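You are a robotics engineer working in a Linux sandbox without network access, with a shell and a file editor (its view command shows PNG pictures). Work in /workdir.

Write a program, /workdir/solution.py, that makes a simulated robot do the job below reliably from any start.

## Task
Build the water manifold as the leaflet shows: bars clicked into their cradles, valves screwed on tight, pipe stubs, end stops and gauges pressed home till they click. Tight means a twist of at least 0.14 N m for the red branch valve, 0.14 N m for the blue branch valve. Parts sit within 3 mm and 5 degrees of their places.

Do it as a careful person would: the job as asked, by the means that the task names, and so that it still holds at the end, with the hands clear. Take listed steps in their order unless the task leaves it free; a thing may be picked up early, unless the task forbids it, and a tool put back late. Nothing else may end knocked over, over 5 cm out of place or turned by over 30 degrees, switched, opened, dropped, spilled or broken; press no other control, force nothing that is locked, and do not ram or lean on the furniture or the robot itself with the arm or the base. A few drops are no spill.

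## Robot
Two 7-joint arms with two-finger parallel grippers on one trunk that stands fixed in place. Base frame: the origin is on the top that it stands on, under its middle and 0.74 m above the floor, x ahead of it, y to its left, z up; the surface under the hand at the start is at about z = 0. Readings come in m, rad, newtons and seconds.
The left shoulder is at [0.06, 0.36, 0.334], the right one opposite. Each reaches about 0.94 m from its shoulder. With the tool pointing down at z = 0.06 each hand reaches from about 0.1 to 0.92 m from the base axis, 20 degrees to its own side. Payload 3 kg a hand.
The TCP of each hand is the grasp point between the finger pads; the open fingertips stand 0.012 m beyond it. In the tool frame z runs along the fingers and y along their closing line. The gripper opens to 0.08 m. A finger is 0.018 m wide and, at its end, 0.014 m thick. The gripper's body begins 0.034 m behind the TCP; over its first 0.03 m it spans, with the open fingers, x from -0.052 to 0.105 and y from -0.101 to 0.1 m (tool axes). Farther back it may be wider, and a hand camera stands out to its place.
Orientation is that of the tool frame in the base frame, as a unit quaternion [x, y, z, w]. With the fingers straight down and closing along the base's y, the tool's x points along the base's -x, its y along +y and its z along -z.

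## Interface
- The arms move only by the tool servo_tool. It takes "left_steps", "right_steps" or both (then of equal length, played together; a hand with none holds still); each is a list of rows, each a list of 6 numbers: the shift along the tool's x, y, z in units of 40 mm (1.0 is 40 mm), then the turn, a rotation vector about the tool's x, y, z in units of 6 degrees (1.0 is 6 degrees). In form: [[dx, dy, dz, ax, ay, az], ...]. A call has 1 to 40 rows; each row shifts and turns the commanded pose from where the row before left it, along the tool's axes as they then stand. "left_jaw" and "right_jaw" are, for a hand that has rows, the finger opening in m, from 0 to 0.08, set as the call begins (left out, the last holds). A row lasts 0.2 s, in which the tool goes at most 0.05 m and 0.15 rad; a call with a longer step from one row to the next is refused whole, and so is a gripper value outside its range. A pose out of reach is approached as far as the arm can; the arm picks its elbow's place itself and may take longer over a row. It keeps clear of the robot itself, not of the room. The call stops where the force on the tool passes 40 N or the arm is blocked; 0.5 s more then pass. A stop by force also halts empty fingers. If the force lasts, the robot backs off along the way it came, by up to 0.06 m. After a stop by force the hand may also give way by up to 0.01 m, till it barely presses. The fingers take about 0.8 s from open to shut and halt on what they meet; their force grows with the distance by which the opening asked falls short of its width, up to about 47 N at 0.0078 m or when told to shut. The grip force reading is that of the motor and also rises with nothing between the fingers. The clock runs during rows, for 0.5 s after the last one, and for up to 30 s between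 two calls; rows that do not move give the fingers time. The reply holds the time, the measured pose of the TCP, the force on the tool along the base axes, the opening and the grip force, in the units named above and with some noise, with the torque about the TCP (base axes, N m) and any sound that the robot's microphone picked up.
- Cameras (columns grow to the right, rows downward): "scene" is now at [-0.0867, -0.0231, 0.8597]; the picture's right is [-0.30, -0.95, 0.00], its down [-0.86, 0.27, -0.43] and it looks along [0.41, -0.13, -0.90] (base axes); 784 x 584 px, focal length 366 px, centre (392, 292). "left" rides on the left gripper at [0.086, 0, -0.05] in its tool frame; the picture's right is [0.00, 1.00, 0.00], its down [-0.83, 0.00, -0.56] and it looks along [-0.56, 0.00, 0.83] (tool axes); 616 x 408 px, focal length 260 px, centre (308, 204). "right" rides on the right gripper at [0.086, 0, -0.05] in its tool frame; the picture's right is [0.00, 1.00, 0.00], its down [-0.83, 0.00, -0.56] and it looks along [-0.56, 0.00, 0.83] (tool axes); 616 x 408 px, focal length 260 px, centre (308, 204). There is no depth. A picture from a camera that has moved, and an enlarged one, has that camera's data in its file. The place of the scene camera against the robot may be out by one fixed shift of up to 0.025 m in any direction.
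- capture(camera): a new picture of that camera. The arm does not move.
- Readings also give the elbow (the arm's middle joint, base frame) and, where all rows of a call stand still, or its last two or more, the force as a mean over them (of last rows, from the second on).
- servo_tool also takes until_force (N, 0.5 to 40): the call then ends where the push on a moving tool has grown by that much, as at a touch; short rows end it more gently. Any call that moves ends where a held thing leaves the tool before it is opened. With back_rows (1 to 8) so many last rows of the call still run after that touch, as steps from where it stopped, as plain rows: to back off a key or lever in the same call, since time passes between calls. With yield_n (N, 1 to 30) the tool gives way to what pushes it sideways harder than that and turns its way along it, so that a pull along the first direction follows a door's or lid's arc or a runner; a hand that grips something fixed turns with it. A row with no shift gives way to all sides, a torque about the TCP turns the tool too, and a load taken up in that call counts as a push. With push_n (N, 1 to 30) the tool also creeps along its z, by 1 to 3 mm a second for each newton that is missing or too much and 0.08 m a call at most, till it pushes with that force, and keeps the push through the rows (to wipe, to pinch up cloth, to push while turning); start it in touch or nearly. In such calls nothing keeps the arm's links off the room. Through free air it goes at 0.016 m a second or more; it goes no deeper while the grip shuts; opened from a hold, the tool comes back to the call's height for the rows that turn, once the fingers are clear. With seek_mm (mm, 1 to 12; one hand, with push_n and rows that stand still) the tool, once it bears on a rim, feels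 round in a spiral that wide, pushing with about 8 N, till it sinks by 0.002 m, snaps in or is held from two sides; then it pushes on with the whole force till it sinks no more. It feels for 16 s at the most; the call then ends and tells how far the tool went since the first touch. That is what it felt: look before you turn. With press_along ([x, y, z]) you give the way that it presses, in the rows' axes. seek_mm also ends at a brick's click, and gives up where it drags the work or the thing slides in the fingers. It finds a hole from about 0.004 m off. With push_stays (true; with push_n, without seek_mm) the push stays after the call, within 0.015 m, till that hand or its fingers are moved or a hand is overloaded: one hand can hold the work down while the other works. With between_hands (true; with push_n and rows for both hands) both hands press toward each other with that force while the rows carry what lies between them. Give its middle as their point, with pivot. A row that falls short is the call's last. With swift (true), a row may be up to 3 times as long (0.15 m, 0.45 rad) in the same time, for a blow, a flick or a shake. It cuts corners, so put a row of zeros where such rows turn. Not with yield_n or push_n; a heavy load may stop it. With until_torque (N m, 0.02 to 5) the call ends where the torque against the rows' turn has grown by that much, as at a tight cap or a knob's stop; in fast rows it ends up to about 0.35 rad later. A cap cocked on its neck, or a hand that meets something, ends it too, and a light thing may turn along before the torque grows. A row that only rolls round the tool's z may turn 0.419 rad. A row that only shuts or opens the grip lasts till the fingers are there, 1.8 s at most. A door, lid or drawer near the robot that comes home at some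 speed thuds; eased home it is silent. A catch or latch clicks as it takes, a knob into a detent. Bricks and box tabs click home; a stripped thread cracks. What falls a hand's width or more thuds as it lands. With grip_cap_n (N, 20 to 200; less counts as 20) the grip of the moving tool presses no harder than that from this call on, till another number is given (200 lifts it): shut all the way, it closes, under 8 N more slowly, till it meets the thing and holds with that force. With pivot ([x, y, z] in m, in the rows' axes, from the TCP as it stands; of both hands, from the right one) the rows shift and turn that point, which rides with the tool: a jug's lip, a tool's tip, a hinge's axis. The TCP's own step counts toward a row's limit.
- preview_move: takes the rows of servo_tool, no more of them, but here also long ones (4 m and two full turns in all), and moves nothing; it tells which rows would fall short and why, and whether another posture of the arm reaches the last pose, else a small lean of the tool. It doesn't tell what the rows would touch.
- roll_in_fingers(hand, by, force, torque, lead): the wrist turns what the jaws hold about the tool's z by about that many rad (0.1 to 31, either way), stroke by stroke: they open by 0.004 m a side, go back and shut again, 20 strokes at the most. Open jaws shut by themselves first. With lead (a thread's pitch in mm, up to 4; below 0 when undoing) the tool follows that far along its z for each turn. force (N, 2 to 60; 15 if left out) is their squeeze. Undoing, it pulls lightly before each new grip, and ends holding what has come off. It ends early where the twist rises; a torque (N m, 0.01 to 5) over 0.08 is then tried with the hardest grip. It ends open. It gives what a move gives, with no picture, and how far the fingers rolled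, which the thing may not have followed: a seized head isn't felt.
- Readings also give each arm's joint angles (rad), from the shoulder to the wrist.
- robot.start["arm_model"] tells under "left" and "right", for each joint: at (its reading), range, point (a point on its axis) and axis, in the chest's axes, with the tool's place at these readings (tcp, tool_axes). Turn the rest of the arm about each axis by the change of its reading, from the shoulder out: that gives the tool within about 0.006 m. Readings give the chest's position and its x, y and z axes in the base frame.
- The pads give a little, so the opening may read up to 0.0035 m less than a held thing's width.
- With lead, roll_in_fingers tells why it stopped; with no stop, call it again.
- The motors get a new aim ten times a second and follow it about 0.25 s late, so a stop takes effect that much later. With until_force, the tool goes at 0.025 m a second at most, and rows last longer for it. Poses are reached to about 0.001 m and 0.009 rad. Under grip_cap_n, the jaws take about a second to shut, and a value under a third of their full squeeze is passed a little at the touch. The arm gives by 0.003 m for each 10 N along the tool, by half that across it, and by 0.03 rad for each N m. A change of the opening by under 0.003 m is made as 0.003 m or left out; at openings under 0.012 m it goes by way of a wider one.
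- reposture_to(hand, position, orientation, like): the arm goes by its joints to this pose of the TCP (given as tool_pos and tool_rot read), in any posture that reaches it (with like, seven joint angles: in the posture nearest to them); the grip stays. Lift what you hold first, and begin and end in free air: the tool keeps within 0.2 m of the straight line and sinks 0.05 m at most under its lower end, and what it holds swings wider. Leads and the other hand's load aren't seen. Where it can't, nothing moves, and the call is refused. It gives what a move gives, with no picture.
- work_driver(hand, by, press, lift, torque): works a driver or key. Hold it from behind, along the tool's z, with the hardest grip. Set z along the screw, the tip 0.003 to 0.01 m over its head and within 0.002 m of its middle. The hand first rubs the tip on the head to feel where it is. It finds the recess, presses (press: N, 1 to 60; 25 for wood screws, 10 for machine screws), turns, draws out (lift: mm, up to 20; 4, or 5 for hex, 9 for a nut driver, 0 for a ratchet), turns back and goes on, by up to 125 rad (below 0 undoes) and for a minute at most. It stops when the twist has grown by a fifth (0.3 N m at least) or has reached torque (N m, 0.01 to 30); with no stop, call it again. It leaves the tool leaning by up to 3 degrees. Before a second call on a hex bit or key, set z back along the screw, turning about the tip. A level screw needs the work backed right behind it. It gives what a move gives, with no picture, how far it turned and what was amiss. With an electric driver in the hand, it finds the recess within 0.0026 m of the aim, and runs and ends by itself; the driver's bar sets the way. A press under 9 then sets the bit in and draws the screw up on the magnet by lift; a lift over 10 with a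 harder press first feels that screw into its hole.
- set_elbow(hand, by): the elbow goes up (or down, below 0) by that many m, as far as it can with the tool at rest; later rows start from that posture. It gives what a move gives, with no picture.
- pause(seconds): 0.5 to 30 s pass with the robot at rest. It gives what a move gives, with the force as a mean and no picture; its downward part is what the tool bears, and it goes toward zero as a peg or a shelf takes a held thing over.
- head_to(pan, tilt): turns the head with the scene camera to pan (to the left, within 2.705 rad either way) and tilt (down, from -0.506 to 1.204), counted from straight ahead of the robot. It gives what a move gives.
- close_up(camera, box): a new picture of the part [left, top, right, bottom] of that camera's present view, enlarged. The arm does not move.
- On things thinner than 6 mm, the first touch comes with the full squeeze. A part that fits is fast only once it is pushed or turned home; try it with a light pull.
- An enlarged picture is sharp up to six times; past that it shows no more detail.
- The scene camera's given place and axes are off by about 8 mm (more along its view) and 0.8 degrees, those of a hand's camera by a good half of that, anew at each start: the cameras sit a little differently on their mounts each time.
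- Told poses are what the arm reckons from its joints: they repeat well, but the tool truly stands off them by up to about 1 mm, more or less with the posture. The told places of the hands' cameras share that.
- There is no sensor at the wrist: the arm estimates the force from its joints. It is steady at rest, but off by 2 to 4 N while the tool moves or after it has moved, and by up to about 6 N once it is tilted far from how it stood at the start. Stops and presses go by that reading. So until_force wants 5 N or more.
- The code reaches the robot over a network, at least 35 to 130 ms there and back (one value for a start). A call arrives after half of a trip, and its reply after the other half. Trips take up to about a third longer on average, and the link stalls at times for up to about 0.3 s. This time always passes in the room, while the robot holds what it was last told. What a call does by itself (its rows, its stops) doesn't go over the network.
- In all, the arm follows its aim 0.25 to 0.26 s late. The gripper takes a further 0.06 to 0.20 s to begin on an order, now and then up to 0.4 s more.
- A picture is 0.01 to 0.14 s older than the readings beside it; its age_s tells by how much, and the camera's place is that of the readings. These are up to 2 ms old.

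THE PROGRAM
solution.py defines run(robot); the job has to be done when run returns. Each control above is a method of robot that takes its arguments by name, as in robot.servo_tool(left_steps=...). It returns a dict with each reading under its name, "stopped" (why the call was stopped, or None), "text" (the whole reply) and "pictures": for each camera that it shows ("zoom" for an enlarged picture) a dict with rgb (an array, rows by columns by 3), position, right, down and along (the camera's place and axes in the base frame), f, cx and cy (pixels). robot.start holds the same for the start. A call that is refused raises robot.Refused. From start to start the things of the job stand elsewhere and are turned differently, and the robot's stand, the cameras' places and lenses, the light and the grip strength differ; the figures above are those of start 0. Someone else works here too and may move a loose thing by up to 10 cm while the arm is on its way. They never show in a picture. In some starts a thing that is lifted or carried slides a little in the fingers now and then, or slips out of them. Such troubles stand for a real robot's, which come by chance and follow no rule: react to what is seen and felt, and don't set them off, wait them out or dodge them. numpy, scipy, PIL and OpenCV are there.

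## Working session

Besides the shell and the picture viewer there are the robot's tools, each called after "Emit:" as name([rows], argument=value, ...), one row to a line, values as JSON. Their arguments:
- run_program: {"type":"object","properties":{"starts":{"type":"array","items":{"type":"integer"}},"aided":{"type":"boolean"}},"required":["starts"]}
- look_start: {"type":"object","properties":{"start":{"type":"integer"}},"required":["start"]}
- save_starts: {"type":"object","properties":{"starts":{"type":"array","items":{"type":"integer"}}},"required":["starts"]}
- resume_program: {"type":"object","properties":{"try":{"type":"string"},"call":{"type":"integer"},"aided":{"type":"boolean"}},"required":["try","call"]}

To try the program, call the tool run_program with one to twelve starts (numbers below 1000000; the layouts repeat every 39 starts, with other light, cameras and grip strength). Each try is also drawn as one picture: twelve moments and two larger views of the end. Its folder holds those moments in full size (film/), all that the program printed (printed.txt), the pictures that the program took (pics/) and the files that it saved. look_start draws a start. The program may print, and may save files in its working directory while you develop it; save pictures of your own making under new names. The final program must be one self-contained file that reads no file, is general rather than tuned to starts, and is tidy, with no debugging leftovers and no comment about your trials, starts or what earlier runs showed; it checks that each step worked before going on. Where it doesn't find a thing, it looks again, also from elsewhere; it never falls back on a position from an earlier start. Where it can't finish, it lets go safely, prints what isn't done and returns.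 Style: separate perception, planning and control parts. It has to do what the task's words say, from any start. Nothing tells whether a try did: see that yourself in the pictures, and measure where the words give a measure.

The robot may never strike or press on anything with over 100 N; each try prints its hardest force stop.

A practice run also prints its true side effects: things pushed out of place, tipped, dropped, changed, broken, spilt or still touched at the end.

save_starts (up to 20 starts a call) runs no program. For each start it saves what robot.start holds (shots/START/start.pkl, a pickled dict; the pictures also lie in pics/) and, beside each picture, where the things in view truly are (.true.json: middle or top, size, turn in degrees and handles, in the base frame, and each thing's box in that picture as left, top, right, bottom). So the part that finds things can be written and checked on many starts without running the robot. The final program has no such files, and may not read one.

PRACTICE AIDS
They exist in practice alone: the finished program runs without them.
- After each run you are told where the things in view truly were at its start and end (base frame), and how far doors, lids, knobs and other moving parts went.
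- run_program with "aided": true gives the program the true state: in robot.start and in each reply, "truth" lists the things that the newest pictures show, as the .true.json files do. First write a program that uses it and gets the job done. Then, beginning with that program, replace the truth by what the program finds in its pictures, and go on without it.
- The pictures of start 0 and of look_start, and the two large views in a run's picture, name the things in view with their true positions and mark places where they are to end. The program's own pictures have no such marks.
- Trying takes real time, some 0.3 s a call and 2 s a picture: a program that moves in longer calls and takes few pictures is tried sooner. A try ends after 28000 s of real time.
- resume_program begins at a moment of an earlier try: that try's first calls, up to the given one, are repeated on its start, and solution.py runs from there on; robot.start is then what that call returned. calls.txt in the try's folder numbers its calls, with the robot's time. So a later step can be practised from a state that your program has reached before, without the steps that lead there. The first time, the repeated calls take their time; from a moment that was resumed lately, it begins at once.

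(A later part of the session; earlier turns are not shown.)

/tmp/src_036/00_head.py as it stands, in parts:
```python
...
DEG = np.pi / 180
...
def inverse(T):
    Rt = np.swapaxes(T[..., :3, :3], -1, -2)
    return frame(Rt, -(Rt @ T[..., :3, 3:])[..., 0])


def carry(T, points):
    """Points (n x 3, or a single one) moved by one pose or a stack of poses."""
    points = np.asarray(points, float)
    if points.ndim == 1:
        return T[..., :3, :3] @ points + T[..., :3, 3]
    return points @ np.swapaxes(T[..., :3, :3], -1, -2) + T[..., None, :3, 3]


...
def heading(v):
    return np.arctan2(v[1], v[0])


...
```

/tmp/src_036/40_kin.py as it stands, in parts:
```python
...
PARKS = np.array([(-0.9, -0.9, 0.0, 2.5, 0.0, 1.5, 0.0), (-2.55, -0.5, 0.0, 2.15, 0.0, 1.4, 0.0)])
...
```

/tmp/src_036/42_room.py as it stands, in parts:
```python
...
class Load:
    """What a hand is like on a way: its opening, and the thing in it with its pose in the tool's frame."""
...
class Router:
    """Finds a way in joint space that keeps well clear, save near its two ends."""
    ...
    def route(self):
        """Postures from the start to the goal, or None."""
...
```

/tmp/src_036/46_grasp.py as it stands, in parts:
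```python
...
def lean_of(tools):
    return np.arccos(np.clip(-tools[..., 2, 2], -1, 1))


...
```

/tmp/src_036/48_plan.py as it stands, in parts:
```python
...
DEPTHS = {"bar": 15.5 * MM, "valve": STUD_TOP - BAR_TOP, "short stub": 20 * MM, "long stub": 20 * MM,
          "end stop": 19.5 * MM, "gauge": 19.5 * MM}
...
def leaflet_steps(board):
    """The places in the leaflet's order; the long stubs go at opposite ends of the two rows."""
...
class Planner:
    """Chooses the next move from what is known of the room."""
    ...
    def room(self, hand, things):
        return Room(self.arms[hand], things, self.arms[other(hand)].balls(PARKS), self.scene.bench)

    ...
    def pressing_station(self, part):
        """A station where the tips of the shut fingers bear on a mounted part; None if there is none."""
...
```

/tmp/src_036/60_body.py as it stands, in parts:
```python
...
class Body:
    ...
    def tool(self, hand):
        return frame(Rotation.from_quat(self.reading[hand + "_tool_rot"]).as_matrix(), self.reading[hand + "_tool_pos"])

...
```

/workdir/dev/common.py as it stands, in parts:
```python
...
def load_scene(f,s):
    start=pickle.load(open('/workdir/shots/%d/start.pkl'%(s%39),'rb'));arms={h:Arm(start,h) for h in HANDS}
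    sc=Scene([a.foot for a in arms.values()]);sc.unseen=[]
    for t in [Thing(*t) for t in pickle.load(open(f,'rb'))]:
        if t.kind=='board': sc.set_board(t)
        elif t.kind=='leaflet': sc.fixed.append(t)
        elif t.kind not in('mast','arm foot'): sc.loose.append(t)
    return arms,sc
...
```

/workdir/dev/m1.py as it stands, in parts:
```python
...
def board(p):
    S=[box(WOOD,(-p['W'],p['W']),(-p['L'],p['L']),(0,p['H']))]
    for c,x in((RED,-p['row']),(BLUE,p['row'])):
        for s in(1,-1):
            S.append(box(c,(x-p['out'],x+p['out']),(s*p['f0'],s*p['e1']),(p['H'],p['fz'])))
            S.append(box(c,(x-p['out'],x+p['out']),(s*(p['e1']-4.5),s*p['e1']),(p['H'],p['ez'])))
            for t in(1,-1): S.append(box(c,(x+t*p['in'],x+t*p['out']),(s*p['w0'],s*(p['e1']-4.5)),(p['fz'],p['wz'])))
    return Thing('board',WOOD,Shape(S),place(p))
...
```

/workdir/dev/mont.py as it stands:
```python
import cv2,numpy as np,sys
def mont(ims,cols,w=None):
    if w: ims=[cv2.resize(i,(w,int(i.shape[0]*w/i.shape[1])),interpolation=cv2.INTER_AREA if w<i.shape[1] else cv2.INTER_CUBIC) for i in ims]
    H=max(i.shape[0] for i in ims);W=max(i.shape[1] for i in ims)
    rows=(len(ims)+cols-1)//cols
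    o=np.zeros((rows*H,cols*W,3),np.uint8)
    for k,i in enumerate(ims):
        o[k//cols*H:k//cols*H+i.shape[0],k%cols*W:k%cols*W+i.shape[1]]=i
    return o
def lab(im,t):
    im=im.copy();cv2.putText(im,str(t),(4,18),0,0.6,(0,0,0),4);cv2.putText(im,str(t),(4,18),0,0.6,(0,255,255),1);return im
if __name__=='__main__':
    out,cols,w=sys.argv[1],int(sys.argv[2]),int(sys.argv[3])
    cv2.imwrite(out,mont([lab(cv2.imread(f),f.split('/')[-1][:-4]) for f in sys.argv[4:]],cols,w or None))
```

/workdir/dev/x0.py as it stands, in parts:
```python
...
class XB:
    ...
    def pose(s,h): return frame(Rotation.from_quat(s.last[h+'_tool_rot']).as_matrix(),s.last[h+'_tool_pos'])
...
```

```bash
cd /workdir && cat dev/trace.py && cat dev/t_plan.py && cat dev/common.py | head -80 && ls runs | tail -30
```

```text
# ---------------- development tracing ----------------
import time,pickle,traceback,os
_L=open('log.txt','w');_J={}
def _log(*a):
    t=_J['job'].body.reading['t'] if _J else 0
    print('%6.1f #%d'%(t,_J.get('n',0)),*a,file=_L,flush=True)
def _mm(v): return np.round(np.asarray(v)*1000,1).tolist()
def _dg(v): return np.round(np.asarray(v)/DEG,1).tolist()
def _d(A,B):
    D=inverse(A)@B;return _mm(D[:3,3]),_dg(rotvec(D[:3,:3]))
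def _wrap(cls,name,before=None,after=None):
    old=getattr(cls,name)
    def new(self,*a,**k):
        c=before(self,*a,**k) if before else None
        r=old(self,*a,**k)
        if after: after(self,c,r,*a,**k)
        return r
    setattr(cls,name,new)
def _wire(v,things,name):
    im=np.ascontiguousarray(v.rgb[...,::-1])
    for t in things:
        P,n,i=outline(v,t,things,count=500)
        for u in v.project(P).round().astype(int): im[u[1],u[0]]=(0,255,0)
    cv2.imwrite('o%04d_%s.jpg'%(_J['n'],name),im)
class _R:
    def __init__(s,r): s.r=r;s.start=r.start;s.Refused=r.Refused
    def __getattr__(s,n):
        f=getattr(s.r,n)
        def g(**k):
            _J['n']=_J.get('n',0)+1
            try: r=f(**k)
            except s.r.Refused as e: _J['n']-=1;_log('REFUSED',n,str(e)[:40]);raise
            for p in (r.get('pictures') or {}).values(): p['nums']=[_J.get('p',0)];_J['p']=_J.get('p',0)+1
            if n=='roll_in_fingers' or r.get('heard') or r.get('stopped'):
                h=k.get('hand') or ('left' if 'left_steps' in k else 'right')
                st=str(r.get('stopped'));st=st.replace('the force on the tool changed by as much as was asked','touch').split(';')[0][-70:]
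                _log('   ',n[:5],st,'heard',r.get('heard'),'pos',_mm(r.get(h+'_tool_pos',0)),'F',r.get(h+'_force'),'w',r.get(h+'_gripper_width'),*(('rolled',r.get('fingers rolled'),r.get('strokes'),'M',r.get(h+'_moment')) if n[0:2]=='ro' else ()))
            return r
        return g
def _scene(j): return [(t.kind,t.colour,t.pose) for t in j.scene.things]
_wrap(Pilot,'survey',None,lambda s,c,r:(_log('survey',len(s.scene.loose),'missing',dict(s.scene.missing()),'board',_mm(s.scene.board.pose[:3,3]),[_mm(c.on_tool[:3,3]) for c in s.cameras.values()]),pickle.dump(_scene(s),open('scene.pkl','wb'))))
_wrap(Pilot,'look_over',lambda s,p:_log('LOOK_OVER',_mm(p)))
_wrap(Pilot,'look_everywhere',lambda s,p:_log('LOOK_EVERYWHERE',dict(s.scene.missing())))
_wrap(Planner,'next_move',lambda s,p:time.process_time(),lambda s,c,m,p:(_log('PLAN',p.part,'%.0fs'%(time.process_time()-c),*((m.hand,m.way,m.thing,_mm(m.thing.middle),'w',_mm(m.grasp.width),'lean',_dg([lean_of(m.pick.tool),lean_of(m.drop.tool)]),'to',_mm(m.drop.tool[:3,3]),'cost %.1f'%m.cost) if m else ('NONE',))),pickle.dump(_scene(s),open('scene_last.pkl','wb'))))
_fp=Body.fine_picture
def _fine(s,h): p=_fp(s,h);p['nums']=list(range(p['nums'][0],p['nums'][0]+4));return p
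Body.fine_picture=_fine
def _cv(s,c,v,shot): v.spec=(shot.picture.get('nums'),None,s.cast,[carry(shot.tool,f.corners) for f in hand_shape(round(shot.opening/MM)).solids[:4]],shot.balls);v.cam=s
_wrap(Camera,'view',None,_cv)
_D=open('dump.pkl','wb')
def _dump(tag,views,things,extra): pickle.dump((tag,_J['n'],[(v.spec[0],v.pose)+v.spec[2:] for v in views],[(t.kind,t.colour,t.pose) for t in things],extra),_D);_D.flush()
def _str(s,c,r,views,*a):
    new=[t for t in s.loose if t not in c[0]];_log('  STRAYS %.0fs'%(time.process_time()-c[1]),[(str(t),_mm(t.middle),t.pose[2,:3].round(2).tolist()) for t in new],'missing',dict(s.missing()))
    if views: _wire(views[0],s.things,'stray')
_wrap(Scene,'add_strays',lambda s,v,*a:(_dump('stray',v,s.things,a),(list(s.loose),time.process_time()))[1],_str)
_wrap(Scene,'confirm',None,lambda s,c,r,t,v:r or (_log('  UNCONFIRMED',t,_mm(t.middle)),_wire(v[0],s.things,'unconf')))
def _upd(s,c,r,views,*a):
    new=[t for t in s.loose if t not in c];gone=[t for t in c if t not in s.loose]
    if a and views and (new or gone):
        _log('  update new',[(str(t),_mm(t.middle),round(t.axis[2],1)) for t in new],'gone',[(str(t),_mm(t.middle)) for t in gone]);_wire(views[0],s.things,'upd')
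_wrap(Scene,'update',lambda s,v,*a:(_dump('update',v,s.things,a[:2]),list(s.loose))[1],_upd)
_wrap(Fitter,'approach',None,lambda s,c,r,m:_log('  approach',None if r is None else _d(m.grasp.tool,r)))
_wrap(Fitter,'take',None,lambda s,c,r,m,t:_log('  took w',s.body.width(m.hand),s.body.reading[m.hand+'_gripper_force']))
_fih=fit_in_hand
def fit_in_hand(thing,tool,w,views,others):
    p=thing.pose;_dump('hold',views,others,(thing.kind,thing.colour,p,tool,w));r=_fih(thing,tool,w,views,others);D=inverse(tool)@thing.pose@inverse(p)@tool
    _log('  hold %.2f'%r,_mm(D[:3,3]),_dg(rotvec(D[:3,:3])));_J['views']=views;_wire(views[-1],[thing]+others,'hold');return r
def _aim(s,c,r,p):
    _J['home']=r;part=r@s.hold;_log('  aim part-nominal',_mm(part[:3,3]-p.part.pose[:3,3]),'tool',_mm(r[:3,3]))
_wrap(Fitter,'aim',None,_aim)
_wrap(Fitter,'seek',None,lambda s,c,r,h,home:_log('  SEEK left',_mm(r),_mm(s.body.tool(h)[:3,3]-home[:3,3])))
_wrap(Fitter,'press',None,lambda s,c,r,h,z,*m:_log('  press',r,'F',(s.body.force(h)-z).round(0).tolist(),'zero',z.round(0).tolist()))
def _rel(s,lift):
    if s.move.way=='mount' and 'home' in _J: _log('  release at home+',_mm(s.body.tool(s.move.hand)[:3,3]-_J['home'][:3,3]),_d(_J['home'],s.body.tool(s.move.hand))[1])
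_wrap(Fitter,'release',_rel)
_wrap(Fitter,'press_home',lambda s,p,c:_log('PRESS_HOME',p,s.body.clicks,c))
_wrap(Job,'undo',lambda s,p:_log('UNDO',p.part,_mm(p.part.middle)))
_wrap(Screwer,'study',None,lambda s,c,r:_log('  valve %.2f'%r[1],*_d(s.valve.pose,r[0].pose)))
_wrap(Screwer,'screw',lambda s:_log('SCREW',s.valve,_mm(s.valve.pose[:3,3])),lambda s,c,r:_log('  screwed',s.place.tight,round(s.place.turns,2),'FINAL YAW',_d(s.valve.pose,s.study()[0].pose)[1][2]))
_wrap(Planner,'pressing_station',None,lambda s,c,r,p:_log('  pressing',r and (r.hand,_mm(carry(inverse(p.pose),r.tool[:3,3])),_dg(lean_of(r.tool)),round(r.cost,1))))
def _guard(s,p):
    if time.process_time()-_J['c0']>1200 or time.time()-_J['t0']>8000: raise RuntimeError('dev guard')
_wrap(Job,'fetch',_guard)
_wrap(Planner,'next_move',_guard)
_wrap(Planner,'turning_station',None,lambda s,c,r,*a:_log('  turning',r and (r[0].hand,_dg(r[1:]),round(r[0].cost,1))))
_wrap(Fitter,'ease_in',lambda s,h,z,f,d:(s.body.tool(h)[2,3]-f,s.body.tool(h)[:3,3]),lambda s,c,r,h,z,f,d:c[0]>SUNK['bar'] and _log('  EASED from',_mm(c[0]),'way',d.round(1).tolist(),'moved',_mm(s.body.tool(h)[:3,3]-c[1])))
_wrap(Fitter,'put_on',None,lambda s,c,r,p:_log('  on:' if s.body.tool(s.move.hand)[2,3]-r[1]<SUNK[p.part.kind] else '  NOT SEATED','above',_mm(s.body.tool(s.move.hand)[2,3]-r[1]),'F',(s.body.force(s.move.hand)-r[0]).round(1).tolist()))
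_wrap(Body,'reaches',None,lambda s,c,r,h,g:r or _log('  NO REACH',h,_mm(g[:3,3]),s.posture(h).tolist()))
def _sw(s,c,r,h,q,*a):
    if np.abs(s.posture(h)-q).max()>.3: _log('  POSTURE OFF',h,q.round(2).tolist(),s.posture(h).round(2).tolist())
_wrap(Body,'swing',None,_sw)
_C=open('calls.pkl','wb')
def _call(s,c,r,name,**k):
    pickle.dump((_J['n'],name,k,{a:b for a,b in r.items() if a not in('pictures','text')}),_C);_C.flush()
_wrap(Body,'call',None,_call)
_wrap(Job,'recover',lambda s,h,e:_log('SETBACK',h,e,'w',s.body.width(h)))
def run(robot):
    t0=_J['t0']=time.time();_J['c0']=time.process_time();job=_J['job']=Job(_R(robot))
    try: job.work()
    except Exception as e: _log('CRASH',traceback.format_exc());print('CRASH',repr(e))
    job.finish();_log('END',[str(p.part) for p in job.places if not p.done],'real',round(time.time()-t0),'cpu',round(time.process_time()))
from common import *
def scene_of(s):
    fs=sorted(glob.glob('/workdir/runs/03[3-9]_start%d/scene.pkl'%s)+glob.glob('/workdir/runs/0[4-9]?_start%d/scene.pkl'%s))
    return load_scene(fs[-1] if fs else '/workdir/v/scene%d.pkl'%s,s)
def dry(arms,sc,only=None):
    post={h:PARKED for h in HANDS};P=Planner(arms,sc,post.get);out=[]
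    places=leaflet_steps(sc.board)
    for t in list(P.hemmed_in(places)):
        m=P.first_of([(t,None,1)]);out.append('HEM %s %s'%(t,m and round(m.cost)))
        if m: m.thing.pose=m.target
    for place in places:
        if only and place.part.kind not in only: continue
        for k in range(6):
            t0=time.time();m=P.next_move(place);dt=time.time()-t0
            if m is None: out.append('FAIL '+str(place.part));sc.mounted.append(place.part);break
            if m.cost>12 or dt>8 or m.way=='slide' or m.grasp.slack<.012 or os.environ.get('V'):
              out.append('%s%s%s %d>%d c%.0f%s'%(m.pick.hand[0].upper(),{RED:'r',BLUE:'b'}.get(m.thing.colour,''),m.thing.kind[:2],round(lean_of(m.pick.tool)/DEG)*np.sign(m.pick.tool[2,0]),round(lean_of(m.drop.tool)/DEG)*np.sign(m.drop.tool[2,0]),m.cost,' t%.0f'%dt if dt>8 else '')+{'mount':'','carry':'~','slide':' SLIDE'}[m.way]+' CRAMP'*(m.grasp.slack<.012))
            post[m.pick.hand]=m.drop.posture;post[other(m.pick.hand)]=PARKED
            if m.way=='mount': sc.loose.remove(m.thing);sc.mounted.append(place.part);break
            m.thing.pose=at_rest(m.thing.kind,m.target,BOARD_TOP*sc.on_board(Thing(m.thing.kind,m.thing.colour,m.target)))
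        else: out.append('LOOP '+str(place.part));sc.mounted.append(place.part)
        if place.part.kind=='valve':
            r=P.turning_station(carry(place.part.pose,Screwer.HEIGHT*EZ),Screwer.OPENING)
            if r is None or r[2]-r[1]<2.2: out.append('TURN %s %s'%(place.part.middle[:2],r and (r[0].hand,round((r[2]-r[1])/DEG))))
        elif not P.pressing_station(place.part): out.append('NOPRESS %s'%place.part)
    return out
if __name__=='__main__':
  for s in map(int,sys.argv[1:]):
    t0=time.time();out=dry(*scene_of(s),only=os.environ.get('ONLY','').split(',') if 'ONLY' in os.environ else None);print(s,round(time.time()-t0),' | '.join(out),flush=True)
import sys,glob,json,pickle,time,os
sys.path.insert(0,'/workdir/dev')
from mont import mont,lab
for _f in sorted(glob.glob('/workdir/src/*.py')): exec(compile(open(_f).read(),_f,'exec'))
def loadpic(f):
    f=f.rsplit('.',1)[0] if f.endswith(('.png','.json')) else f
    d=json.load(open(f+'.json'))
    d={k:(np.array(v) if isinstance(v,list) else v) for k,v in d.items()}
    d['rgb']=np.ascontiguousarray(cv2.imread(f+'.png')[...,::-1]);return d
PAL=np.array([[60,90,60],[110,150,190],[0,220,255],[0,0,255],[255,60,0],[255,255,255],[110,110,110],[255,0,255]],float)
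def showclass(v): return (np.moveaxis(v.share,0,-1)/255@PAL[:7]).clip(0,255).astype('u1')
def overlay(v,things,im=None,others=None,col=(0,255,0),k=1):
    im=np.ascontiguousarray(v.rgb[...,::-1]) if im is None else im
    if k!=1 and im.shape[1]==v.size[0]: im=cv2.resize(im,None,fx=k,fy=k,interpolation=cv2.INTER_CUBIC)
    for t in things:
        P,n,i=outline(v,t,others or things,count=900)
        for u in (v.project(P)+.5)*k-.5: im[int(round(u[1])),int(round(u[0]))]=col
    return im
def wire(v,things,im=None,col=(255,0,255),k=1):
    im=np.ascontiguousarray(v.rgb[...,::-1]) if im is None else im
    if k!=1 and im.shape[1]==v.size[0]: im=cv2.resize(im,None,fx=k,fy=k,interpolation=cv2.INTER_CUBIC)
    for t in things:
        for s in t.shape.solids:
            c=carry(t.pose,s.corners)
            if v.local(c)[:,2].min()<0.005: continue
            u=cv2.convexHull(((v.project(c)+.5)*k-.5).astype('f4'))
            cv2.polylines(im,[(u*16).astype('i4')],True,col,1,cv2.LINE_AA,4)
    return im
def load_survey(d):
    D=pickle.load(open(d+'/survey.pkl','rb'))
    shots={h:[[Shot(dict(p,rgb=cv2.imdecode(p['rgb'],1)),o,b) for p,o,b in l] for l in D['shots'][h]] for h in HANDS}
    cams={}
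    for h in HANDS:
        c=Camera.__new__(Camera);c.on_tool=D['on_tool'][h];c.mount=np.eye(4);c.cast=0.;cams[h]=c
    return D,shots,cams
def truth_of(s):
    out=[]
    for f in glob.glob('/workdir/shots/%d/pics/*.true.json'%(s%39)):
        for t in json.load(open(f))['things']:
            if not any(u['name']==t['name'] and np.linalg.norm(np.subtract(u['centre'],t['centre']))<0.005 for u in out): out.append(t)
    return out
def kind_of(name):
    w=name.split();return {'bar':'bar','valve':'valve','stub':w[0]+' stub','stop':'end stop','gauge':'gauge','holder':'rack'}.get(w[-1])
def draw(things,k=500):
    im=np.zeros((int(.95*k),int(1.9*k),3),'u1');f=lambda p:np.c_[(0.95-p[:,1])*k,(0.82-p[:,0])*k]
    for t in things:
        for s in t.shape.solids:
            cv2.polylines(im,[(cv2.convexHull(f(carry(t.pose,s.corners)).astype('f4'))*16).astype('i4')],True,PAL[s.colour].tolist(),1,cv2.LINE_AA,4)
    return im
def load_scene(f,s):
    start=pickle.load(open('/workdir/shots/%d/start.pkl'%(s%39),'rb'));arms={h:Arm(start,h) for h in HANDS}
    sc=Scene([a.foot for a in arms.values()]);sc.unseen=[]
    for t in [Thing(*t) for t in pickle.load(open(f,'rb'))]:
        if t.kind=='board': sc.set_board(t)
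        elif t.kind=='leaflet': sc.fixed.append(t)
        elif t.kind not in('mast','arm foot'): sc.loose.append(t)
    return arms,sc
np.set_printoptions(precision=3,suppress=True,linewidth=200)
def picture_of(d,nums):
    fs=sorted(glob.glob(d+'/pics/*.png'),key=lambda f:int(f.split('/')[-1].split('_')[0]))[3:];ps=[loadpic(fs[n]) for n in nums]
    if len(ps)==4: return {**ps[0],'rgb':np.vstack([np.hstack([ps[0]['rgb'],ps[1]['rgb']]),np.hstack([ps[2]['rgb'],ps[3]['rgb']])])}
    return ps[0]
def told(p): return frame(Rotation.from_matrix(np.transpose([p['right'],p['down'],p['along']])).as_matrix(),p['position'])
def calls(d):
    out=[];f=open(d+'/calls.pkl','rb')
    while 1:
        try: out.append(pickle.load(f))
        except Exception: return out
def view_of(d,spec):
    nums,mount,cast,fingers,balls=spec;p=picture_of(d,nums);v=View(p,told(p)@mount if mount[2,2]>.9 else mount,cast);v.mask_robot(fingers,balls);return v
def crop(v,im,p,r=.06,n=300):
    u=v.project(p);h=max(int(r*v.f/v.local(p)[2]),10)
    M=np.array([[n/2/h,0,n/2-u[0]*n/2/h],[0,n/2/h,n/2-u[1]*n/2/h]]);return cv2.warpAffine(im,M,(n,n),flags=cv2.INTER_CUBIC)
def dumps(d):
    out=[];f=open(d+'/dump.pkl','rb')
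    while 1:
        try: out.append(pickle.load(f))
        except Exception: return out
PARKED=PARKS[0]
034_start27
034_start28
034_start29
034_start34
034_start35
034_start7
035_start16
035_start21
035_start26
035_start3
035_start30
035_start31
035_start32
035_start33
035_start36
035_start37
035_start38
035_start6
036_start14
036_start16
036_start19
036_start25
036_start26
036_start31
036_start33
036_start34
036_start35
036_start38
036_start6
036_start9
```

```bash
cd /workdir && tail -60 runs/036_start31/log.txt | cut -c1-220
```

```text
2948.3 #2045   release at home+ [-0.3, -3.3, 1.1] [-0.4, 2.9, -1.3]
2951.4 #2047 PLAN gauge 1s left mount gauge [409.7, -175.1, 20.0] w 42.0 lean [0.0, 0.0] to [312.7, -280.0, 199.5] cost 3.8
2971.0 #2057   approach ([-0.8, -0.2, 0.0], [0.0, 0.0, 0.0])
2980.4 #2062   took w 0.0412 45.0
2985.3 #2069   hold 0.79 [0.6, 0.0, -0.6] [-0.0, 0.1, 0.0]
2985.3 #2069   aim part-nominal [-0.2, 0.8, 0.0] tool [312.1, -279.0, 199.4]
2988.5 #2073   hold 0.83 [0.8, 0.1, -0.4] [-0.0, 0.1, 0.0]
2988.5 #2073   aim part-nominal [-0.6, 0.8, 0.0] tool [311.0, -278.5, 199.0]
3009.2 #2086   on: above 2.2 F [0.4, 0.6, 9.7]
3016.3 #2092     servo None heard snap pos [311.5, -279.4, 199.8] F [1.4, 0.9, 18.8] w 0.0409
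3017.8 #2092   press True F [1.0, 1.0, 19.0] zero [1.0, -0.0, 0.0]
3023.7 #2096   release at home+ [0.6, -0.8, 0.9] [-0.1, 0.1, 0.1]
3026.3 #2098 PLAN gauge 1s right mount gauge [502.7, -595.9, 20.0] w 42.0 lean [0.0, 0.0] to [218.0, -120.1, 199.5] cost 4.7
3043.3 #2108   approach ([0.1, 0.4, 0.0], [0.0, 0.0, 0.0])
3053.0 #2113   took w 0.041 45.4
3062.4 #2121   hold 0.92 [0.6, -0.1, -0.9] [-0.0, -0.0, -0.0]
3062.4 #2121   aim part-nominal [0.8, 0.5, 0.0] tool [219.4, -118.9, 198.8]
3065.6 #2125   hold 0.89 [0.6, 0.0, -0.3] [-0.0, -0.0, -0.0]
3065.6 #2125   aim part-nominal [1.0, 0.5, 0.0] tool [220.0, -118.5, 198.5]
3085.8 #2138   on: above 2.2 F [-0.8, -2.0, 7.0]
3091.5 #2143     servo None heard snap pos [220.6, -118.6, 199.5] F [-1.8, -4.9, 22.4] w 0.0409
3092.9 #2143   press True F [-3.0, -3.0, 23.0] zero [1.0, -2.0, -1.0]
3096.0 #2145   release at home+ [-0.1, -0.8, 1.0] [-0.1, -0.3, 0.1]
3099.0 #2147 PRESS_HOME blue bar 13 14
3099.0 #2147   pressing ('right', [40.0, -11.4, 42.6], 50.0, np.float64(7.7))
3132.6 #2167   press False F [0.0, 0.0, 36.0] zero [1.0, -1.0, -0.0]
3132.6 #2168     servo e tool passed its limit at 43 N (the readings are from after the stop) heard None pos [327.8, -158.8, 62.8] F [2.3, -0.5, 2.6] w 0.0
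3135.2 #2169 PRESS_HOME red bar 13 14
3135.2 #2169   pressing ('right', [40.0, 11.4, 42.6], 50.0, np.float64(17.8))
3135.2 #2169 SETBACK right the right arm has no free way w 0.0
3146.4 #2170 PRESS_HOME end stop 13 14
3146.4 #2170   pressing ('left', [-0.0, 0.0, 37.0], 0.0, np.float64(2.5))
3195.6 #2201   press False F [-1.0, 1.0, 35.0] zero [2.0, 0.0, 0.0]
3195.6 #2202     servo e tool passed its limit at 42 N (the readings are from after the stop) heard None pos [312.9, -200.1, 174.5] F [0.0, 0.8, 3.7] w 0.0
3198.4 #2203 PRESS_HOME end stop 13 14
3198.4 #2203   pressing ('left', [0.0, 0.0, 37.0], 0.0, np.float64(2.2))
3237.6 #2229   press False F [-1.0, 1.0, 37.0] zero [2.0, -1.0, -0.0]
3237.6 #2230     servo e tool passed its limit at 43 N (the readings are from after the stop) heard None pos [312.2, -120.7, 174.3] F [-0.2, 0.8, 3.7] w 0.0
3240.3 #2231 PRESS_HOME end stop 13 14
3240.3 #2231   pressing ('right', [-0.7, -0.4, 40.0], 40.0, np.float64(6.4))
3280.1 #2256   press False F [-2.0, -0.0, 36.0] zero [2.0, -2.0, 0.0]
3280.1 #2257     servo e tool passed its limit at 42 N (the readings are from after the stop) heard None pos [220.0, -278.6, 176.6] F [1.7, -1.9, 2.5] w 0.0
3282.6 #2258 PRESS_HOME end stop 13 14
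3282.6 #2258   pressing ('left', [0.0, 0.0, 37.0], 0.0, np.float64(4.6))
3330.7 #2287   press False F [-1.0, 3.0, 35.0] zero [2.0, 1.0, -0.0]
3330.7 #2288     servo e tool passed its limit at 43 N (the readings are from after the stop) heard None pos [217.5, -200.6, 174.2] F [0.0, 0.3, 5.1] w 0.0
3333.6 #2289 PRESS_HOME gauge 13 14
3333.6 #2289   pressing ('left', [0.0, 0.0, 52.0], 0.0, np.float64(0.4))
3339.1 #2291 REFUSED reposture_to it found no way there; nothing moved
3339.1 #2291 REFUSED reposture_to it found no way there; nothing moved
3339.1 #2291 REFUSED reposture_to it found no way there; nothing moved
3341.0 #2292 REFUSED reposture_to it found no way there; nothing moved
3342.6 #2293 SETBACK left the right arm can't get there w 0.0
3343.4 #2294 PRESS_HOME gauge 13 14
3343.4 #2294   pressing ('left', [0.0, 0.0, 52.0], 0.0, np.float64(1.0))
3343.4 #2294 REFUSED reposture_to it found no way there; nothing moved
3343.4 #2294 REFUSED reposture_to it found no way there; nothing moved
3343.4 #2294 REFUSED reposture_to it found no way there; nothing moved
3344.9 #2295 SETBACK left the right arm can't get there w 0.0
3356.2 #2301 END [] real 3917 cpu 312
```

```bash
cd /workdir && grep -n "pop\|PRESS_HOME\|pressing\|SETBACK\|SCREW\|screwed" runs/036_start31/log.txt | cut -c1-200 | head -80
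```

```text
24: 298.0 #194 PRESS_HOME blue bar 0 1
25: 298.0 #194   pressing ('left', [0.0, 0.0, 52.0], 0.0, np.float64(0.5))
55: 520.9 #334 SCREW blue valve [312.7, -280.0, 48.0]
58: 669.6 #446   screwed True 3.17 FINAL YAW 0.1
75: 758.8 #504 SCREW blue valve [312.6, -200.0, 48.0]
78: 896.0 #607   screwed True 3.11 FINAL YAW -2.2
87: 970.6 #648 SETBACK right the right arm was stopped: stopped (right hand): the held thing left the tool; the commanded pose is now the measured one w 0.0
104:1062.2 #715 SCREW blue valve [312.6, -120.0, 48.0]
107:1184.9 #811   screwed True 3.0 FINAL YAW -0.7
118:1244.2 #850 SCREW red valve [218.1, -280.1, 48.0]
121:1463.3 #1024   screwed True 3.17 FINAL YAW 1.2
137:1550.7 #1081 SCREW red valve [218.0, -200.1, 48.0]
140:1684.8 #1185   screwed True 3.17 FINAL YAW -0.5
145:1717.1 #1197 SETBACK left the left arm was stopped: stopped (left hand): the held thing left the tool; the commanded pose is now the measured one w 0.0066
162:1819.0 #1266 SCREW red valve [218.0, -120.1, 48.0]
165:1951.5 #1370   screwed True 3.17 FINAL YAW 1.1
239:2364.4 #1654 SETBACK right the end stop slipped out of the fingers w 0.0
292:2605.7 #1829     servo None heard pop pos [220.0, -278.7, 156.3] F [4.1, -2.8, 1.9] w 0.0237
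294:2612.7 #1832 PRESS_HOME red bar 10 11
295:2612.7 #1832   pressing ('right', [40.0, 11.4, 42.6], 50.0, np.float64(10.4))
296:2616.8 #1833 SETBACK right the right arm has no free way w 0.0
297:2624.0 #1834 PRESS_HOME blue bar 10 11
298:2624.0 #1834   pressing ('right', [-40.0, -11.4, 42.6], 50.0, np.float64(6.8))
301:2659.7 #1856 PRESS_HOME end stop 10 11
302:2659.7 #1856   pressing ('right', [-0.7, -0.4, 40.0], 40.0, np.float64(5.6))
305:2692.3 #1878 PRESS_HOME red bar 10 11
306:2692.3 #1878   pressing ('right', [40.0, 11.4, 42.6], 50.0, np.float64(13.4))
307:2692.3 #1878 SETBACK right the right arm has no free way w 0.0
308:2701.8 #1879 PRESS_HOME blue bar 10 11
309:2701.8 #1879   pressing ('right', [-40.0, -11.4, 42.6], 50.0, np.float64(6.9))
312:2738.8 #1903 PRESS_HOME end stop 10 11
313:2738.8 #1903   pressing ('right', [-0.7, -0.4, 40.0], 40.0, np.float64(5.6))
316:2769.2 #1924 PRESS_HOME end stop 10 11
317:2769.2 #1924   pressing ('right', [-0.7, -0.4, 40.0], 40.0, np.float64(5.6))
320:2799.0 #1945 PRESS_HOME end stop 10 11
321:2799.0 #1945   pressing ('right', [-0.7, -0.4, 40.0], 40.0, np.float64(5.6))
324:2826.1 #1964 PRESS_HOME end stop 10 11
325:2826.1 #1964   pressing ('right', [-0.7, -0.4, 40.0], 40.0, np.float64(5.6))
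328:2854.5 #1984 PRESS_HOME end stop 10 11
329:2854.5 #1984   pressing ('right', [-0.7, -0.4, 40.0], 40.0, np.float64(5.6))
367:3099.0 #2147 PRESS_HOME blue bar 13 14
368:3099.0 #2147   pressing ('right', [40.0, -11.4, 42.6], 50.0, np.float64(7.7))
371:3135.2 #2169 PRESS_HOME red bar 13 14
372:3135.2 #2169   pressing ('right', [40.0, 11.4, 42.6], 50.0, np.float64(17.8))
373:3135.2 #2169 SETBACK right the right arm has no free way w 0.0
374:3146.4 #2170 PRESS_HOME end stop 13 14
375:3146.4 #2170   pressing ('left', [-0.0, 0.0, 37.0], 0.0, np.float64(2.5))
378:3198.4 #2203 PRESS_HOME end stop 13 14
379:3198.4 #2203   pressing ('left', [0.0, 0.0, 37.0], 0.0, np.float64(2.2))
382:3240.3 #2231 PRESS_HOME end stop 13 14
383:3240.3 #2231   pressing ('right', [-0.7, -0.4, 40.0], 40.0, np.float64(6.4))
386:3282.6 #2258 PRESS_HOME end stop 13 14
387:3282.6 #2258   pressing ('left', [0.0, 0.0, 37.0], 0.0, np.float64(4.6))
390:3333.6 #2289 PRESS_HOME gauge 13 14
391:3333.6 #2289   pressing ('left', [0.0, 0.0, 52.0], 0.0, np.float64(0.4))
396:3342.6 #2293 SETBACK left the right arm can't get there w 0.0
397:3343.4 #2294 PRESS_HOME gauge 13 14
398:3343.4 #2294   pressing ('left', [0.0, 0.0, 52.0], 0.0, np.float64(1.0))
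402:3344.9 #2295 SETBACK left the right arm can't get there w 0.0
```

```bash
cd /workdir && sed -n 280,296p runs/036_start31/log.txt | cut -c1-200; python3 dev/cl.py 036 31 1815 1836 | cut -c1-220; cat dev/cl.py
```

```text
2567.7 #1805     servo row 3 (right hand): it sank and bears again, or is held from two sides heard None pos [220.7, -278.3, 165.7] F [1.3, -1.3, -0.2] w 0.0237
2573.2 #1805   SEEK left 10.3 [2.6, 2.1, 10.3]
2573.2 #1805   NOT SEATED above 10.3 F [0.9, 0.4, 6.6]
2575.5 #1809   hold 1.00 [0.1, -0.1, 0.1] [-0.0, -0.1, -0.0]
2575.5 #1809   aim part-nominal [-0.0, 0.0, 0.0] tool [218.1, -280.2, 155.4]
2578.3 #1813   hold 1.00 [0.1, -0.2, 0.0] [-0.0, -0.0, -0.0]
2578.3 #1813   aim part-nominal [-0.0, 0.0, 0.0] tool [218.1, -280.0, 155.3]
2586.2 #1819     servo row 3 (right hand): it sank and bears again, or is held from two sides heard None pos [220.7, -278.4, 165.2] F [0.4, -3.0, -0.6] w 0.0237
2592.5 #1819   SEEK left 9.9 [2.6, 1.6, 9.9]
2592.5 #1819   on: above 9.9 F [0.6, 0.2, 6.2]
2603.9 #1828     servo None heard snap pos [220.0, -278.8, 153.9] F [-4.9, -3.4, 29.1] w 0.0237
2605.7 #1828   press True F [-5.0, -1.0, 30.0] zero [1.0, -3.0, 0.0]
2605.7 #1829     servo None heard pop pos [220.0, -278.7, 156.3] F [4.1, -2.8, 1.9] w 0.0237
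2609.0 #1830   release at home+ [2.1, 1.3, 0.8] [0.2, -0.9, 0.1]
2612.7 #1832 PRESS_HOME red bar 10 11
2612.7 #1832   pressing ('right', [40.0, 11.4, 42.6], 50.0, np.float64(10.4))
2616.8 #1833 SETBACK right the right arm has no free way w 0.0
1815 2581.5 ser mv [ 0. -0.  0.] rz -0  -> [ 218.  -280.5  179.5] F [ 1. -3. -0.] M [ 0.06 -0.22  0.14] w23.7  
1816 2582.9 ser mv [-0.  0. -2.] rz 0  -> [ 218.  -280.5  177.5] F [ 1. -3.  0.] M [ 0.   -0.26  0.23] w23.7  
1817 2584.6 ser mv [-0.  0. -3.] rz 0  -> [ 218.3 -280.1  175.6] F [ 0. -3.  4.] M [-0.09 -0.25  0.18] w23.7  
1818 2586.2 ser mv [-0.  0. -3.] rz 0  -> [ 218.5 -279.7  175.5] F [-0. -6. 18.] M [-0.06 -0.35  0.19] w23.7  
1819 2592.5 ser mv [0. 0. 0.] rz 0 {'push_n': 10, 'seek_mm': 5} -> [ 220.7 -278.4  165.2] F [ 1. -3.  6.] M [-0.05 -0.1   0.21] w23.7  STOP
1820 2593.9 ser mv [ 0.1  0.  -1.7] rz 0  -> [ 220.9 -278.3  165.1] F [-1. -4.  8.] M [-0.07 -0.1   0.22] w23.7  
1821 2595.3 ser mv [-0.1 -0.1 -1.3] rz 0  -> [ 221.  -278.2  165. ] F [-1. -4. 12.] M [-0.06 -0.11  0.22] w23.7  
1822 2596.8 ser mv [-0.2 -0.2 -1.3] rz 0  -> [ 221.1 -278.2  164.9] F [-2. -4. 17.] M [-0.07 -0.12  0.2 ] w23.7  
1823 2598.2 ser mv [-0.3 -0.2 -1.2] rz 0  -> [ 220.9 -278.2  164.7] F [-0. -4. 20.] M [-0.05 -0.14  0.17] w23.7  
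1824 2599.6 ser mv [-0.1 -0.2 -1.6] rz 0  -> [ 220.9 -278.3  164.4] F [-1. -5. 29.] M [-0.04 -0.14  0.15] w23.7  
1825 2601.0 ser mv [-0.2 -0.2  1. ] rz 0  -> [ 220.9 -278.4  164.3] F [-1. -5. 25.] M [-0.07 -0.16  0.16] w23.7  
1826 2602.4 ser mv [-0.2 -0.2 -1.4] rz 0  -> [ 220.9 -278.3  164.1] F [-1. -5. 28.] M [-0.07 -0.13  0.14] w23.7  
1827 2603.9 ser mv [-0.2 -0.3 -1.7] rz 0  -> [ 219.4 -279.2  157.3] F [-0. -2.  7.] M [-0.02 -0.79  0.14] w23.7  
1828 2605.7 ser mv [ 0.3  0.1 -8.1] rz 0  -> [ 220.  -278.8  153.9] F [-5. -4. 30.] M [ 0.16 -2.01  0.  ] w23.7 snap 
1829 2607.5 ser mv [-0.9 -0.2  7.8] rz 0  -> [ 220.  -278.7  156.3] F [ 4. -2.  2.] M [ 0.07 -1.12 -0.07] w23.7 pop 
1830 2609.0 ser mv [ 0.4  0.  -0.6] rz 0  -> [ 220.2 -278.7  156.1] F [ 2. -2.  5.] M [ 0.07 -1.21  0.01] w23.7  
1831 2611.0 ser mv [0. 0. 0.] rz 0 {'jaw': 0.038} -> [ 220.  -279.3  155.1] F [ 1. -2.  0.] M [ 0.03 -0.08  0.18] w37.7  
1832 2612.7 ser mv [ 0.1  0.  49.5] rz 0  -> [ 219.1 -280.3  204.5] F [ 1. -2. -2.] M [-0.13  0.01  0.09] w37.7  
1833 2616.8 ser mv [0. 0. 0.] rz 0 {'jaw': 0.0} -> [ 219.  -280.   204.5] F [ 1. -2. -2.] M [-0.12  0.03  0.03] w0.0  
1834 2624.0 ser mv [ 0.  -0.1 40. ] rz 0  -> [ 218.6 -280.3  244.8] F [ 1. -2. -2.] M [-0.13  0.01  0.06] w0.0  
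1835 2629.2 rep mv [0. 0. 0.] rz 0  -> [ 323.1 -240.   193. ] F [ 1. -2. -1.] M [-0.15 -0.04  0.17] w0.0  
1836 2630.4 rep mv [0. 0. 0.] rz 0  -> [ 323.6 -240.   112.7] F [ 1. -2. -1.] M [-0.09  0.02  0.15] w0.0  
import sys,pickle,numpy as np
from scipy.spatial.transform import Rotation as R
f=open('/workdir/runs/%s_start%s/calls.pkl'%(sys.argv[1],sys.argv[2]),'rb');a,b=map(int,sys.argv[3:5])
while 1:
    try: n,name,k,r=pickle.load(f)
    except Exception: break
    if a<=n<=b:
        h=k.get('hand') or ('left' if 'left_steps' in k else 'right' if 'right_steps' in k else None)
        if h is None: continue
        Rm=R.from_quat(r[h+'_tool_rot']).as_matrix();rows=np.array(k.get(h+'_steps',[[0]*6]));mv=Rm@rows[:,:3].sum(0)*40
        o={x.split('_')[-1] if 'jaw' in x else x:round(y,3) for x,y in k.items() if isinstance(y,(int,float))}
        print(n,'%.1f'%r['t'],name[:3],'mv',mv.round(1),'rz %.0f'%(rows[:,5].sum()*6),o or '','->',(np.array(r[h+'_tool_pos'])*1e3).round(1),'F',np.round(r.get(h+'_mean force',r[h+'_force']),0),'M',np.round(r[h+'_moment'],2),'w%.1f'%(r[h+'_gripper_width']*1e3),r.get('heard') or '','STOP' if r['stopped'] else '')
```

```bash
cd /workdir && cat src/00_head.py src/46_grasp.py | head -270
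```

```text
"""Builds the water manifold of the leaflet with a two-armed robot."""
import functools
import itertools
from collections import Counter
from dataclasses import dataclass, replace

import cv2
import numpy as np
from scipy.spatial import ConvexHull, KDTree
from scipy.spatial.transform import Rotation

MM = 0.001
DEG = np.pi / 180
HANDS = ("left", "right")
EX, EY, EZ = np.eye(3)
ALL_ROUND = np.arange(24) * 15 * DEG


def other(hand):
    return HANDS[hand == "left"]


# ======================================================================================
# Geometry
# ======================================================================================

def without(things, thing):
    return [t for t in things if t is not thing]


def unit(v):
    v = np.asarray(v, float)
    return v / np.maximum(np.linalg.norm(v, axis=-1, keepdims=True), 1e-12)


def wrap(angle):
    return (angle + np.pi) % (2 * np.pi) - np.pi


def rot(axis, angle):
    """Rotation matrices about one unit axis, for one angle or an array of them."""
    k = np.array([[0, -axis[2], axis[1]], [axis[2], 0, -axis[0]], [-axis[1], axis[0], 0]])
    a = np.asarray(angle, float)[..., None, None]
    return np.eye(3) + np.sin(a) * k + (1 - np.cos(a)) * (k @ k)


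def frame(R=np.eye(3), p=(0, 0, 0)):
    """4 x 4 poses from rotations and positions."""
    R, p = np.asarray(R, float), np.asarray(p, float)
    T = np.zeros(np.broadcast_shapes(R.shape[:-2], p.shape[:-1]) + (4, 4))
    T[..., :3, :3], T[..., :3, 3], T[..., 3, 3] = R, p, 1
    return T


def shift(x=0.0, y=0.0, z=0.0):
    return frame(p=(x, y, z))


def spin(axis, angle, point=(0, 0, 0)):
    """Poses that turn about the line through a point."""
    R = rot(axis, angle)
    return frame(R, np.asarray(point, float) - R @ np.asarray(point, float))


def turn_onto(u, v):
    """The least turn that brings one direction onto another."""
    return spin(unit(np.cross(u, v)), np.arccos(np.clip(unit(u) @ unit(v), -1, 1)))


def twist(v):
    """The pose of a small step: three shifts and a rotation vector."""
    return frame(Rotation.from_rotvec(v[3:]).as_matrix(), v[:3])


def inverse(T):
    Rt = np.swapaxes(T[..., :3, :3], -1, -2)
    return frame(Rt, -(Rt @ T[..., :3, 3:])[..., 0])


def carry(T, points):
    """Points (n x 3, or a single one) moved by one pose or a stack of poses."""
    points = np.asarray(points, float)
    if points.ndim == 1:
        return T[..., :3, :3] @ points + T[..., :3, 3]
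    return points @ np.swapaxes(T[..., :3, :3], -1, -2) + T[..., None, :3, 3]


def rotvec(R):
    return Rotation.from_matrix(R).as_rotvec()


def gap(A, B):
    """Distance and angle between two poses."""
    return np.linalg.norm(A[:3, 3] - B[:3, 3]), np.linalg.norm(rotvec(A[:3, :3].T @ B[:3, :3]))


def between(A, B, n):
    """n poses on the straight way from A to B, the last being B."""
    s = np.arange(1, n + 1)[:, None] / n
    turn = Rotation.from_rotvec(s * rotvec(A[:3, :3].T @ B[:3, :3])).as_matrix()
    return frame(A[:3, :3] @ turn, A[:3, 3] + s * (B[:3, 3] - A[:3, 3]))


def within(points, area, margin=0.0):
    """Whether points lie over an area, given by two corners, and this far from its edge."""
    xy = np.asarray(points)[..., :2]
    return ((xy > np.add(area[0], margin)) & (xy < np.subtract(area[1], margin))).all(-1)


def heading(v):
    return np.arctan2(v[1], v[0])


def flat(angle):
    return np.array([np.cos(angle), np.sin(angle), 0.0])


def pointing_down(yaw):
    """Tool axes with the fingers straight down; the hand camera looks toward the yaw."""
    return rot(EZ, yaw) @ np.diag([-1.0, 1.0, -1.0])


def raised(T, height):
    return shift(z=height) @ T


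# ======================================================================================
# Planning: ways to take hold
# ======================================================================================

# How high on a part's axis the TCP lies when it takes the part from above, and the width there.
TOP_GRIPS = {"bar": (41.5 * MM, 20 * MM), "valve": (57 * MM, 24.5 * MM), "short stub": (60 * MM, 16 * MM),
             "long stub": (90 * MM, 16 * MM), "end stop": (18 * MM, 24.8 * MM), "gauge": (33 * MM, 42 * MM)}
LEANS = np.array([0, 15, -15, 30, -30, 45]) * DEG
RIGHTING_LEANS = np.array([44, 39, 48, -28, -23, -31]) * DEG
TIP_GAP = 2.2 * MM  # the fingertips keep this far above what a thing rests on
WIDE_OPEN = 80 * MM


@dataclass
class Grasp:
    """A tool pose in which a hand takes a thing as it rests."""
    tool: np.ndarray
    width: float
    cost: float
    lifts: bool = True  # if not, it is only good for sliding the thing
    slack: float = 13 * MM  # how much wider than the thing the fingers open
    hold: np.ndarray = None  # the thing's pose in the tool's frame, once the pads have squared it

    @property
    def opening(self):
        return min(self.width + self.slack, WIDE_OPEN)


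def standing(thing):
    return bool(thing.axis[2] > 0.9)


def lean_of(tools):
    return np.arccos(np.clip(-tools[..., 2, 2], -1, 1))


def finger_reach(lean):
    """How far the fingertips of a leaning hand stand below its TCP, and beside it."""
    c, s = np.cos(lean), abs(np.sin(lean))
    return 12 * MM * c + 9 * MM * s, 12 * MM * s + 9 * MM * c


def grasp_at(place, floor, yaw, lean, width, cost):
    """A grasp with the hand leant toward the yaw (which lifts its camera) and its fingertips above a floor."""
    height = max(place[2], floor + finger_reach(lean)[0] + TIP_GAP)
    return Grasp(frame(pointing_down(yaw) @ rot(EY, lean), (*place[:2], height)), width, cost)


def grasps_from_above(thing, floor):
    """Grasps of the upper end of a thing that stands on either end."""
    height, width = TOP_GRIPS[thing.kind]
    leans, cost = LEANS, 0.0
    if thing.kind == "bar":
        floor, cost = floor + BAR_TOP - 0.5 * MM, 3.0
    elif not standing(thing):
        height, width = 5 * MM, 30 * MM if thing.kind == "valve" else 24.8 * MM
        leans = np.r_[LEANS, 50 * DEG, 58 * DEG]
    place, front = carry(thing.pose, height * EZ), heading(thing.pose[:3, 0]) * (thing.kind == "valve")
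    askew = 4 * (thing.kind == "valve") * (np.cos(6 * ALL_ROUND) < 0.5)  # a valve only sits true if held by its flats
    return [grasp_at(place, floor, front + yaw, lean, width, cost + extra + 5 * abs(lean))
            for lean in leans for yaw, extra in zip(ALL_ROUND, askew)]


def grasps_across(thing, floor, place, width, direction, cost):
    """Grasps whose fingers close square to a direction."""
    return [grasp_at(carry(thing.pose, place), floor, heading(direction) + turn, lean, width, cost + 5 * abs(lean))
            for turn in (0, np.pi) for lean in LEANS]


def righting_grasps(thing, floor):
    """Grasps of a lying thing's top end, leant so that a quarter turn of the hand stands it up."""
    height, width = TOP_GRIPS[thing.kind]
    found = []
    for lean in RIGHTING_LEANS:
        beside = finger_reach(lean)[1]
        along = {"bar": BAR_TOP + 2 * MM + beside, "valve": 45.8 * MM + beside, "end stop": 22 * MM}.get(thing.kind, height)
        found.append(grasp_at(carry(thing.pose, along * EZ), floor, heading(thing.axis) + np.pi * (lean < 0), lean,
                              width, 4 * abs(lean - (44 if lean > 0 else -28) * DEG) + (lean < 0)))
    return found


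def bar_grasps(bar, floor):
    found = grasps_from_above(bar, floor) if standing(bar) else righting_grasps(bar, floor)
    for x in np.array([0, 20, -20, 40, -40, 55, -55, 80, -80, 103, -103]) * MM:
        from_stud = abs((x + STUD_PITCH / 2) % STUD_PITCH - STUD_PITCH / 2)
        width = STUD_TOP if from_stud < 12 * MM and not standing(bar) else BAR_TOP
        place = (x, 0, 18 * MM if standing(bar) else width / 2)
        if standing(bar) or not 5 * MM < from_stud < 22 * MM:
            for grasp in grasps_across(bar, floor, place, width, bar.pose[:3, 0], min(abs(x) / 0.028, 2.5) ** 2):
                grasp.lifts = abs(x) < 0.06
                found.append(grasp)
    return found


def lying_grasps(thing, floor):
    height, width = TOP_GRIPS[thing.kind]
    length = thing.shape.corners[:, 2].max()
    found = righting_grasps(thing, floor)
    place = (0, 0, height if thing.kind in ("valve", "gauge") else length / 2)
    found += grasps_across(thing, floor, place, width, thing.axis, 1)
    if thing.kind == "valve":
        found += grasps_across(thing, floor, (0, 0, 1.5 * MM), 31 * MM, thing.axis, 2)
        if abs(thing.pose[2, 0]) < 0.3:
            found += grasps_across(thing, floor, (5.6 * MM, 0, 28 * MM), 37 * MM, thing.axis, 1)
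    sideways = np.cross(thing.axis, EZ)
    for aside in (0, 4 * MM, -4 * MM) if length < 72 * MM else ():
        place = length / 2 * EZ + aside * sideways @ thing.pose[:3, :3]
        found += grasps_across(thing, floor, place, length, sideways, 1.5 + 200 * abs(aside))
    return found


def cramped_grasps(grasp, floor):
    """A grasp leant and turned a little, with the fingers less wide open, for where there's hardly any room."""
    for lean, turn in itertools.product(np.array([0, 7, -7]) * DEG, np.array([0, 10, -10]) * DEG):
        tool = spin(EZ, turn, grasp.tool[:3, 3]) @ grasp.tool @ spin(EY, lean)
        rise = floor + TIP_GAP + finger_reach(lean_of(tool))[0] - tool[2, 3]
        yield replace(grasp, tool=raised(tool, max(rise, 0)), slack=9 * MM, cost=grasp.cost + 1 + 4 * abs(turn))


def grasps(thing, cramped=False):
    """All the ways to take a thing, whatever stands round it."""
    ways = bar_grasps if thing.kind == "bar" else grasps_from_above if abs(thing.axis[2]) > 0.8 else lying_grasps
    floor = thing.points[:, 2].min()
    found = ways(thing, floor)
    if cramped:
        found = [variant for grasp in found for variant in cramped_grasps(grasp, floor)]
    for grasp in found:
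        hold = inverse(grasp.tool) @ thing.pose
        axis = hold[:3, 2]
        grasp.hold = turn_onto(axis, axis * (EY if abs(axis[1]) > 0.7 else 1 - EY)) @ hold
    return found
```

```bash
cd /workdir && cat > dev/t_press.py <<'EOF'
from common import *
# all mounted up to a stage; list pressing stations for both bars and routability
def built(s,upto):
    fs=sorted(glob.glob('/workdir/runs/03[3-9]_start%d/scene.pkl'%s)+glob.glob('/workdir/runs/0[4-9]?_start%d/scene.pkl'%s))
    arms,sc=load_scene(fs[-1] if fs else '/workdir/v/scene%d.pkl'%s,s)
    places=leaflet_steps(sc.board);order=list(DEPTHS)
    sc.mounted=[p.part for p in places if order.index(p.part.kind)<=order.index(upto)]
    sc.loose=[t for t in sc.loose if t.kind=='rack' or order.index(t.kind)>order.index(upto)]
    return arms,sc,places
if __name__=='__main__':
  for s in map(int,sys.argv[2:]):
    arms,sc,places=built(s,sys.argv[1].replace('_',' '))
    P=Planner(arms,sc,lambda h:PARKS[0]);out=[]
    for p in places[:2]:
        t0=time.time();st=P.pressing_station(p.part)
        if st is None: out.append('NONE');continue
        r=Router(P.room(st.hand,sc.things),Load(0.0),PARKS[0],st.posture).route()
        out.append('%s %s lean %d yaw %d lift %.2f cost %.1f route %s %.0fs'%(st.hand,(carry(inverse(p.part.pose),st.tool[:3,3])*1e3).round(),lean_of(st.tool)/DEG,heading(st.tool[:3,2])/DEG,st.lift,st.cost,r and len(r),time.time()-t0))
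    print(s,sc.board.pose[:2,3],' | '.join(out),flush=True)
EOF
timeout 550 python3 dev/t_press.py gauge 31 16 26 30 6 25 34 9
```

```text
31 [ 0.265 -0.2  ] right [ 40. -11.  43.] lean 50 yaw 180 lift 0.05 cost 7.7 route 3 5s | right [40. 11. 43.] lean 50 yaw 0 lift 0.05 cost 11.7 route None 12s
16 [ 0.265 -0.2  ] right [ 40. -11.  43.] lean 50 yaw 180 lift 0.05 cost 6.1 route 3 3s | right [40. 11. 43.] lean 50 yaw 0 lift 0.05 cost 11.6 route None 11s
26 [ 0.266 -0.199] right [ 40. -11.  43.] lean 50 yaw 180 lift 0.05 cost 6.1 route 3 4s | right [40. 11. 43.] lean 50 yaw 0 lift 0.05 cost 11.5 route None 12s
30 [ 0.265 -0.2  ] right [ 40. -11.  43.] lean 50 yaw 180 lift 0.05 cost 6.2 route 3 4s | right [40. 11. 43.] lean 50 yaw 0 lift 0.05 cost 11.7 route None 11s
6 [ 0.315 -0.15 ] right [ 40. -11.  43.] lean 50 yaw 180 lift 0.05 cost 6.1 route 3 4s | left [-40.  11.  43.] lean 50 yaw 0 lift 0.05 cost 9.2 route None 14s
25 [ 0.315 -0.25 ] right [ 40. -11.  43.] lean 50 yaw 180 lift 0.05 cost 6.0 route 3 4s | NONE
34 [0.315 0.25 ] left [ 40. -11.  43.] lean 50 yaw 180 lift 0.05 cost 6.0 route 3 4s | NONE
9 [ 0.315 -0.25 ] right [ 40. -11.  43.] lean 50 yaw 180 lift 0.05 cost 6.0 route 3 4s | NONE
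```

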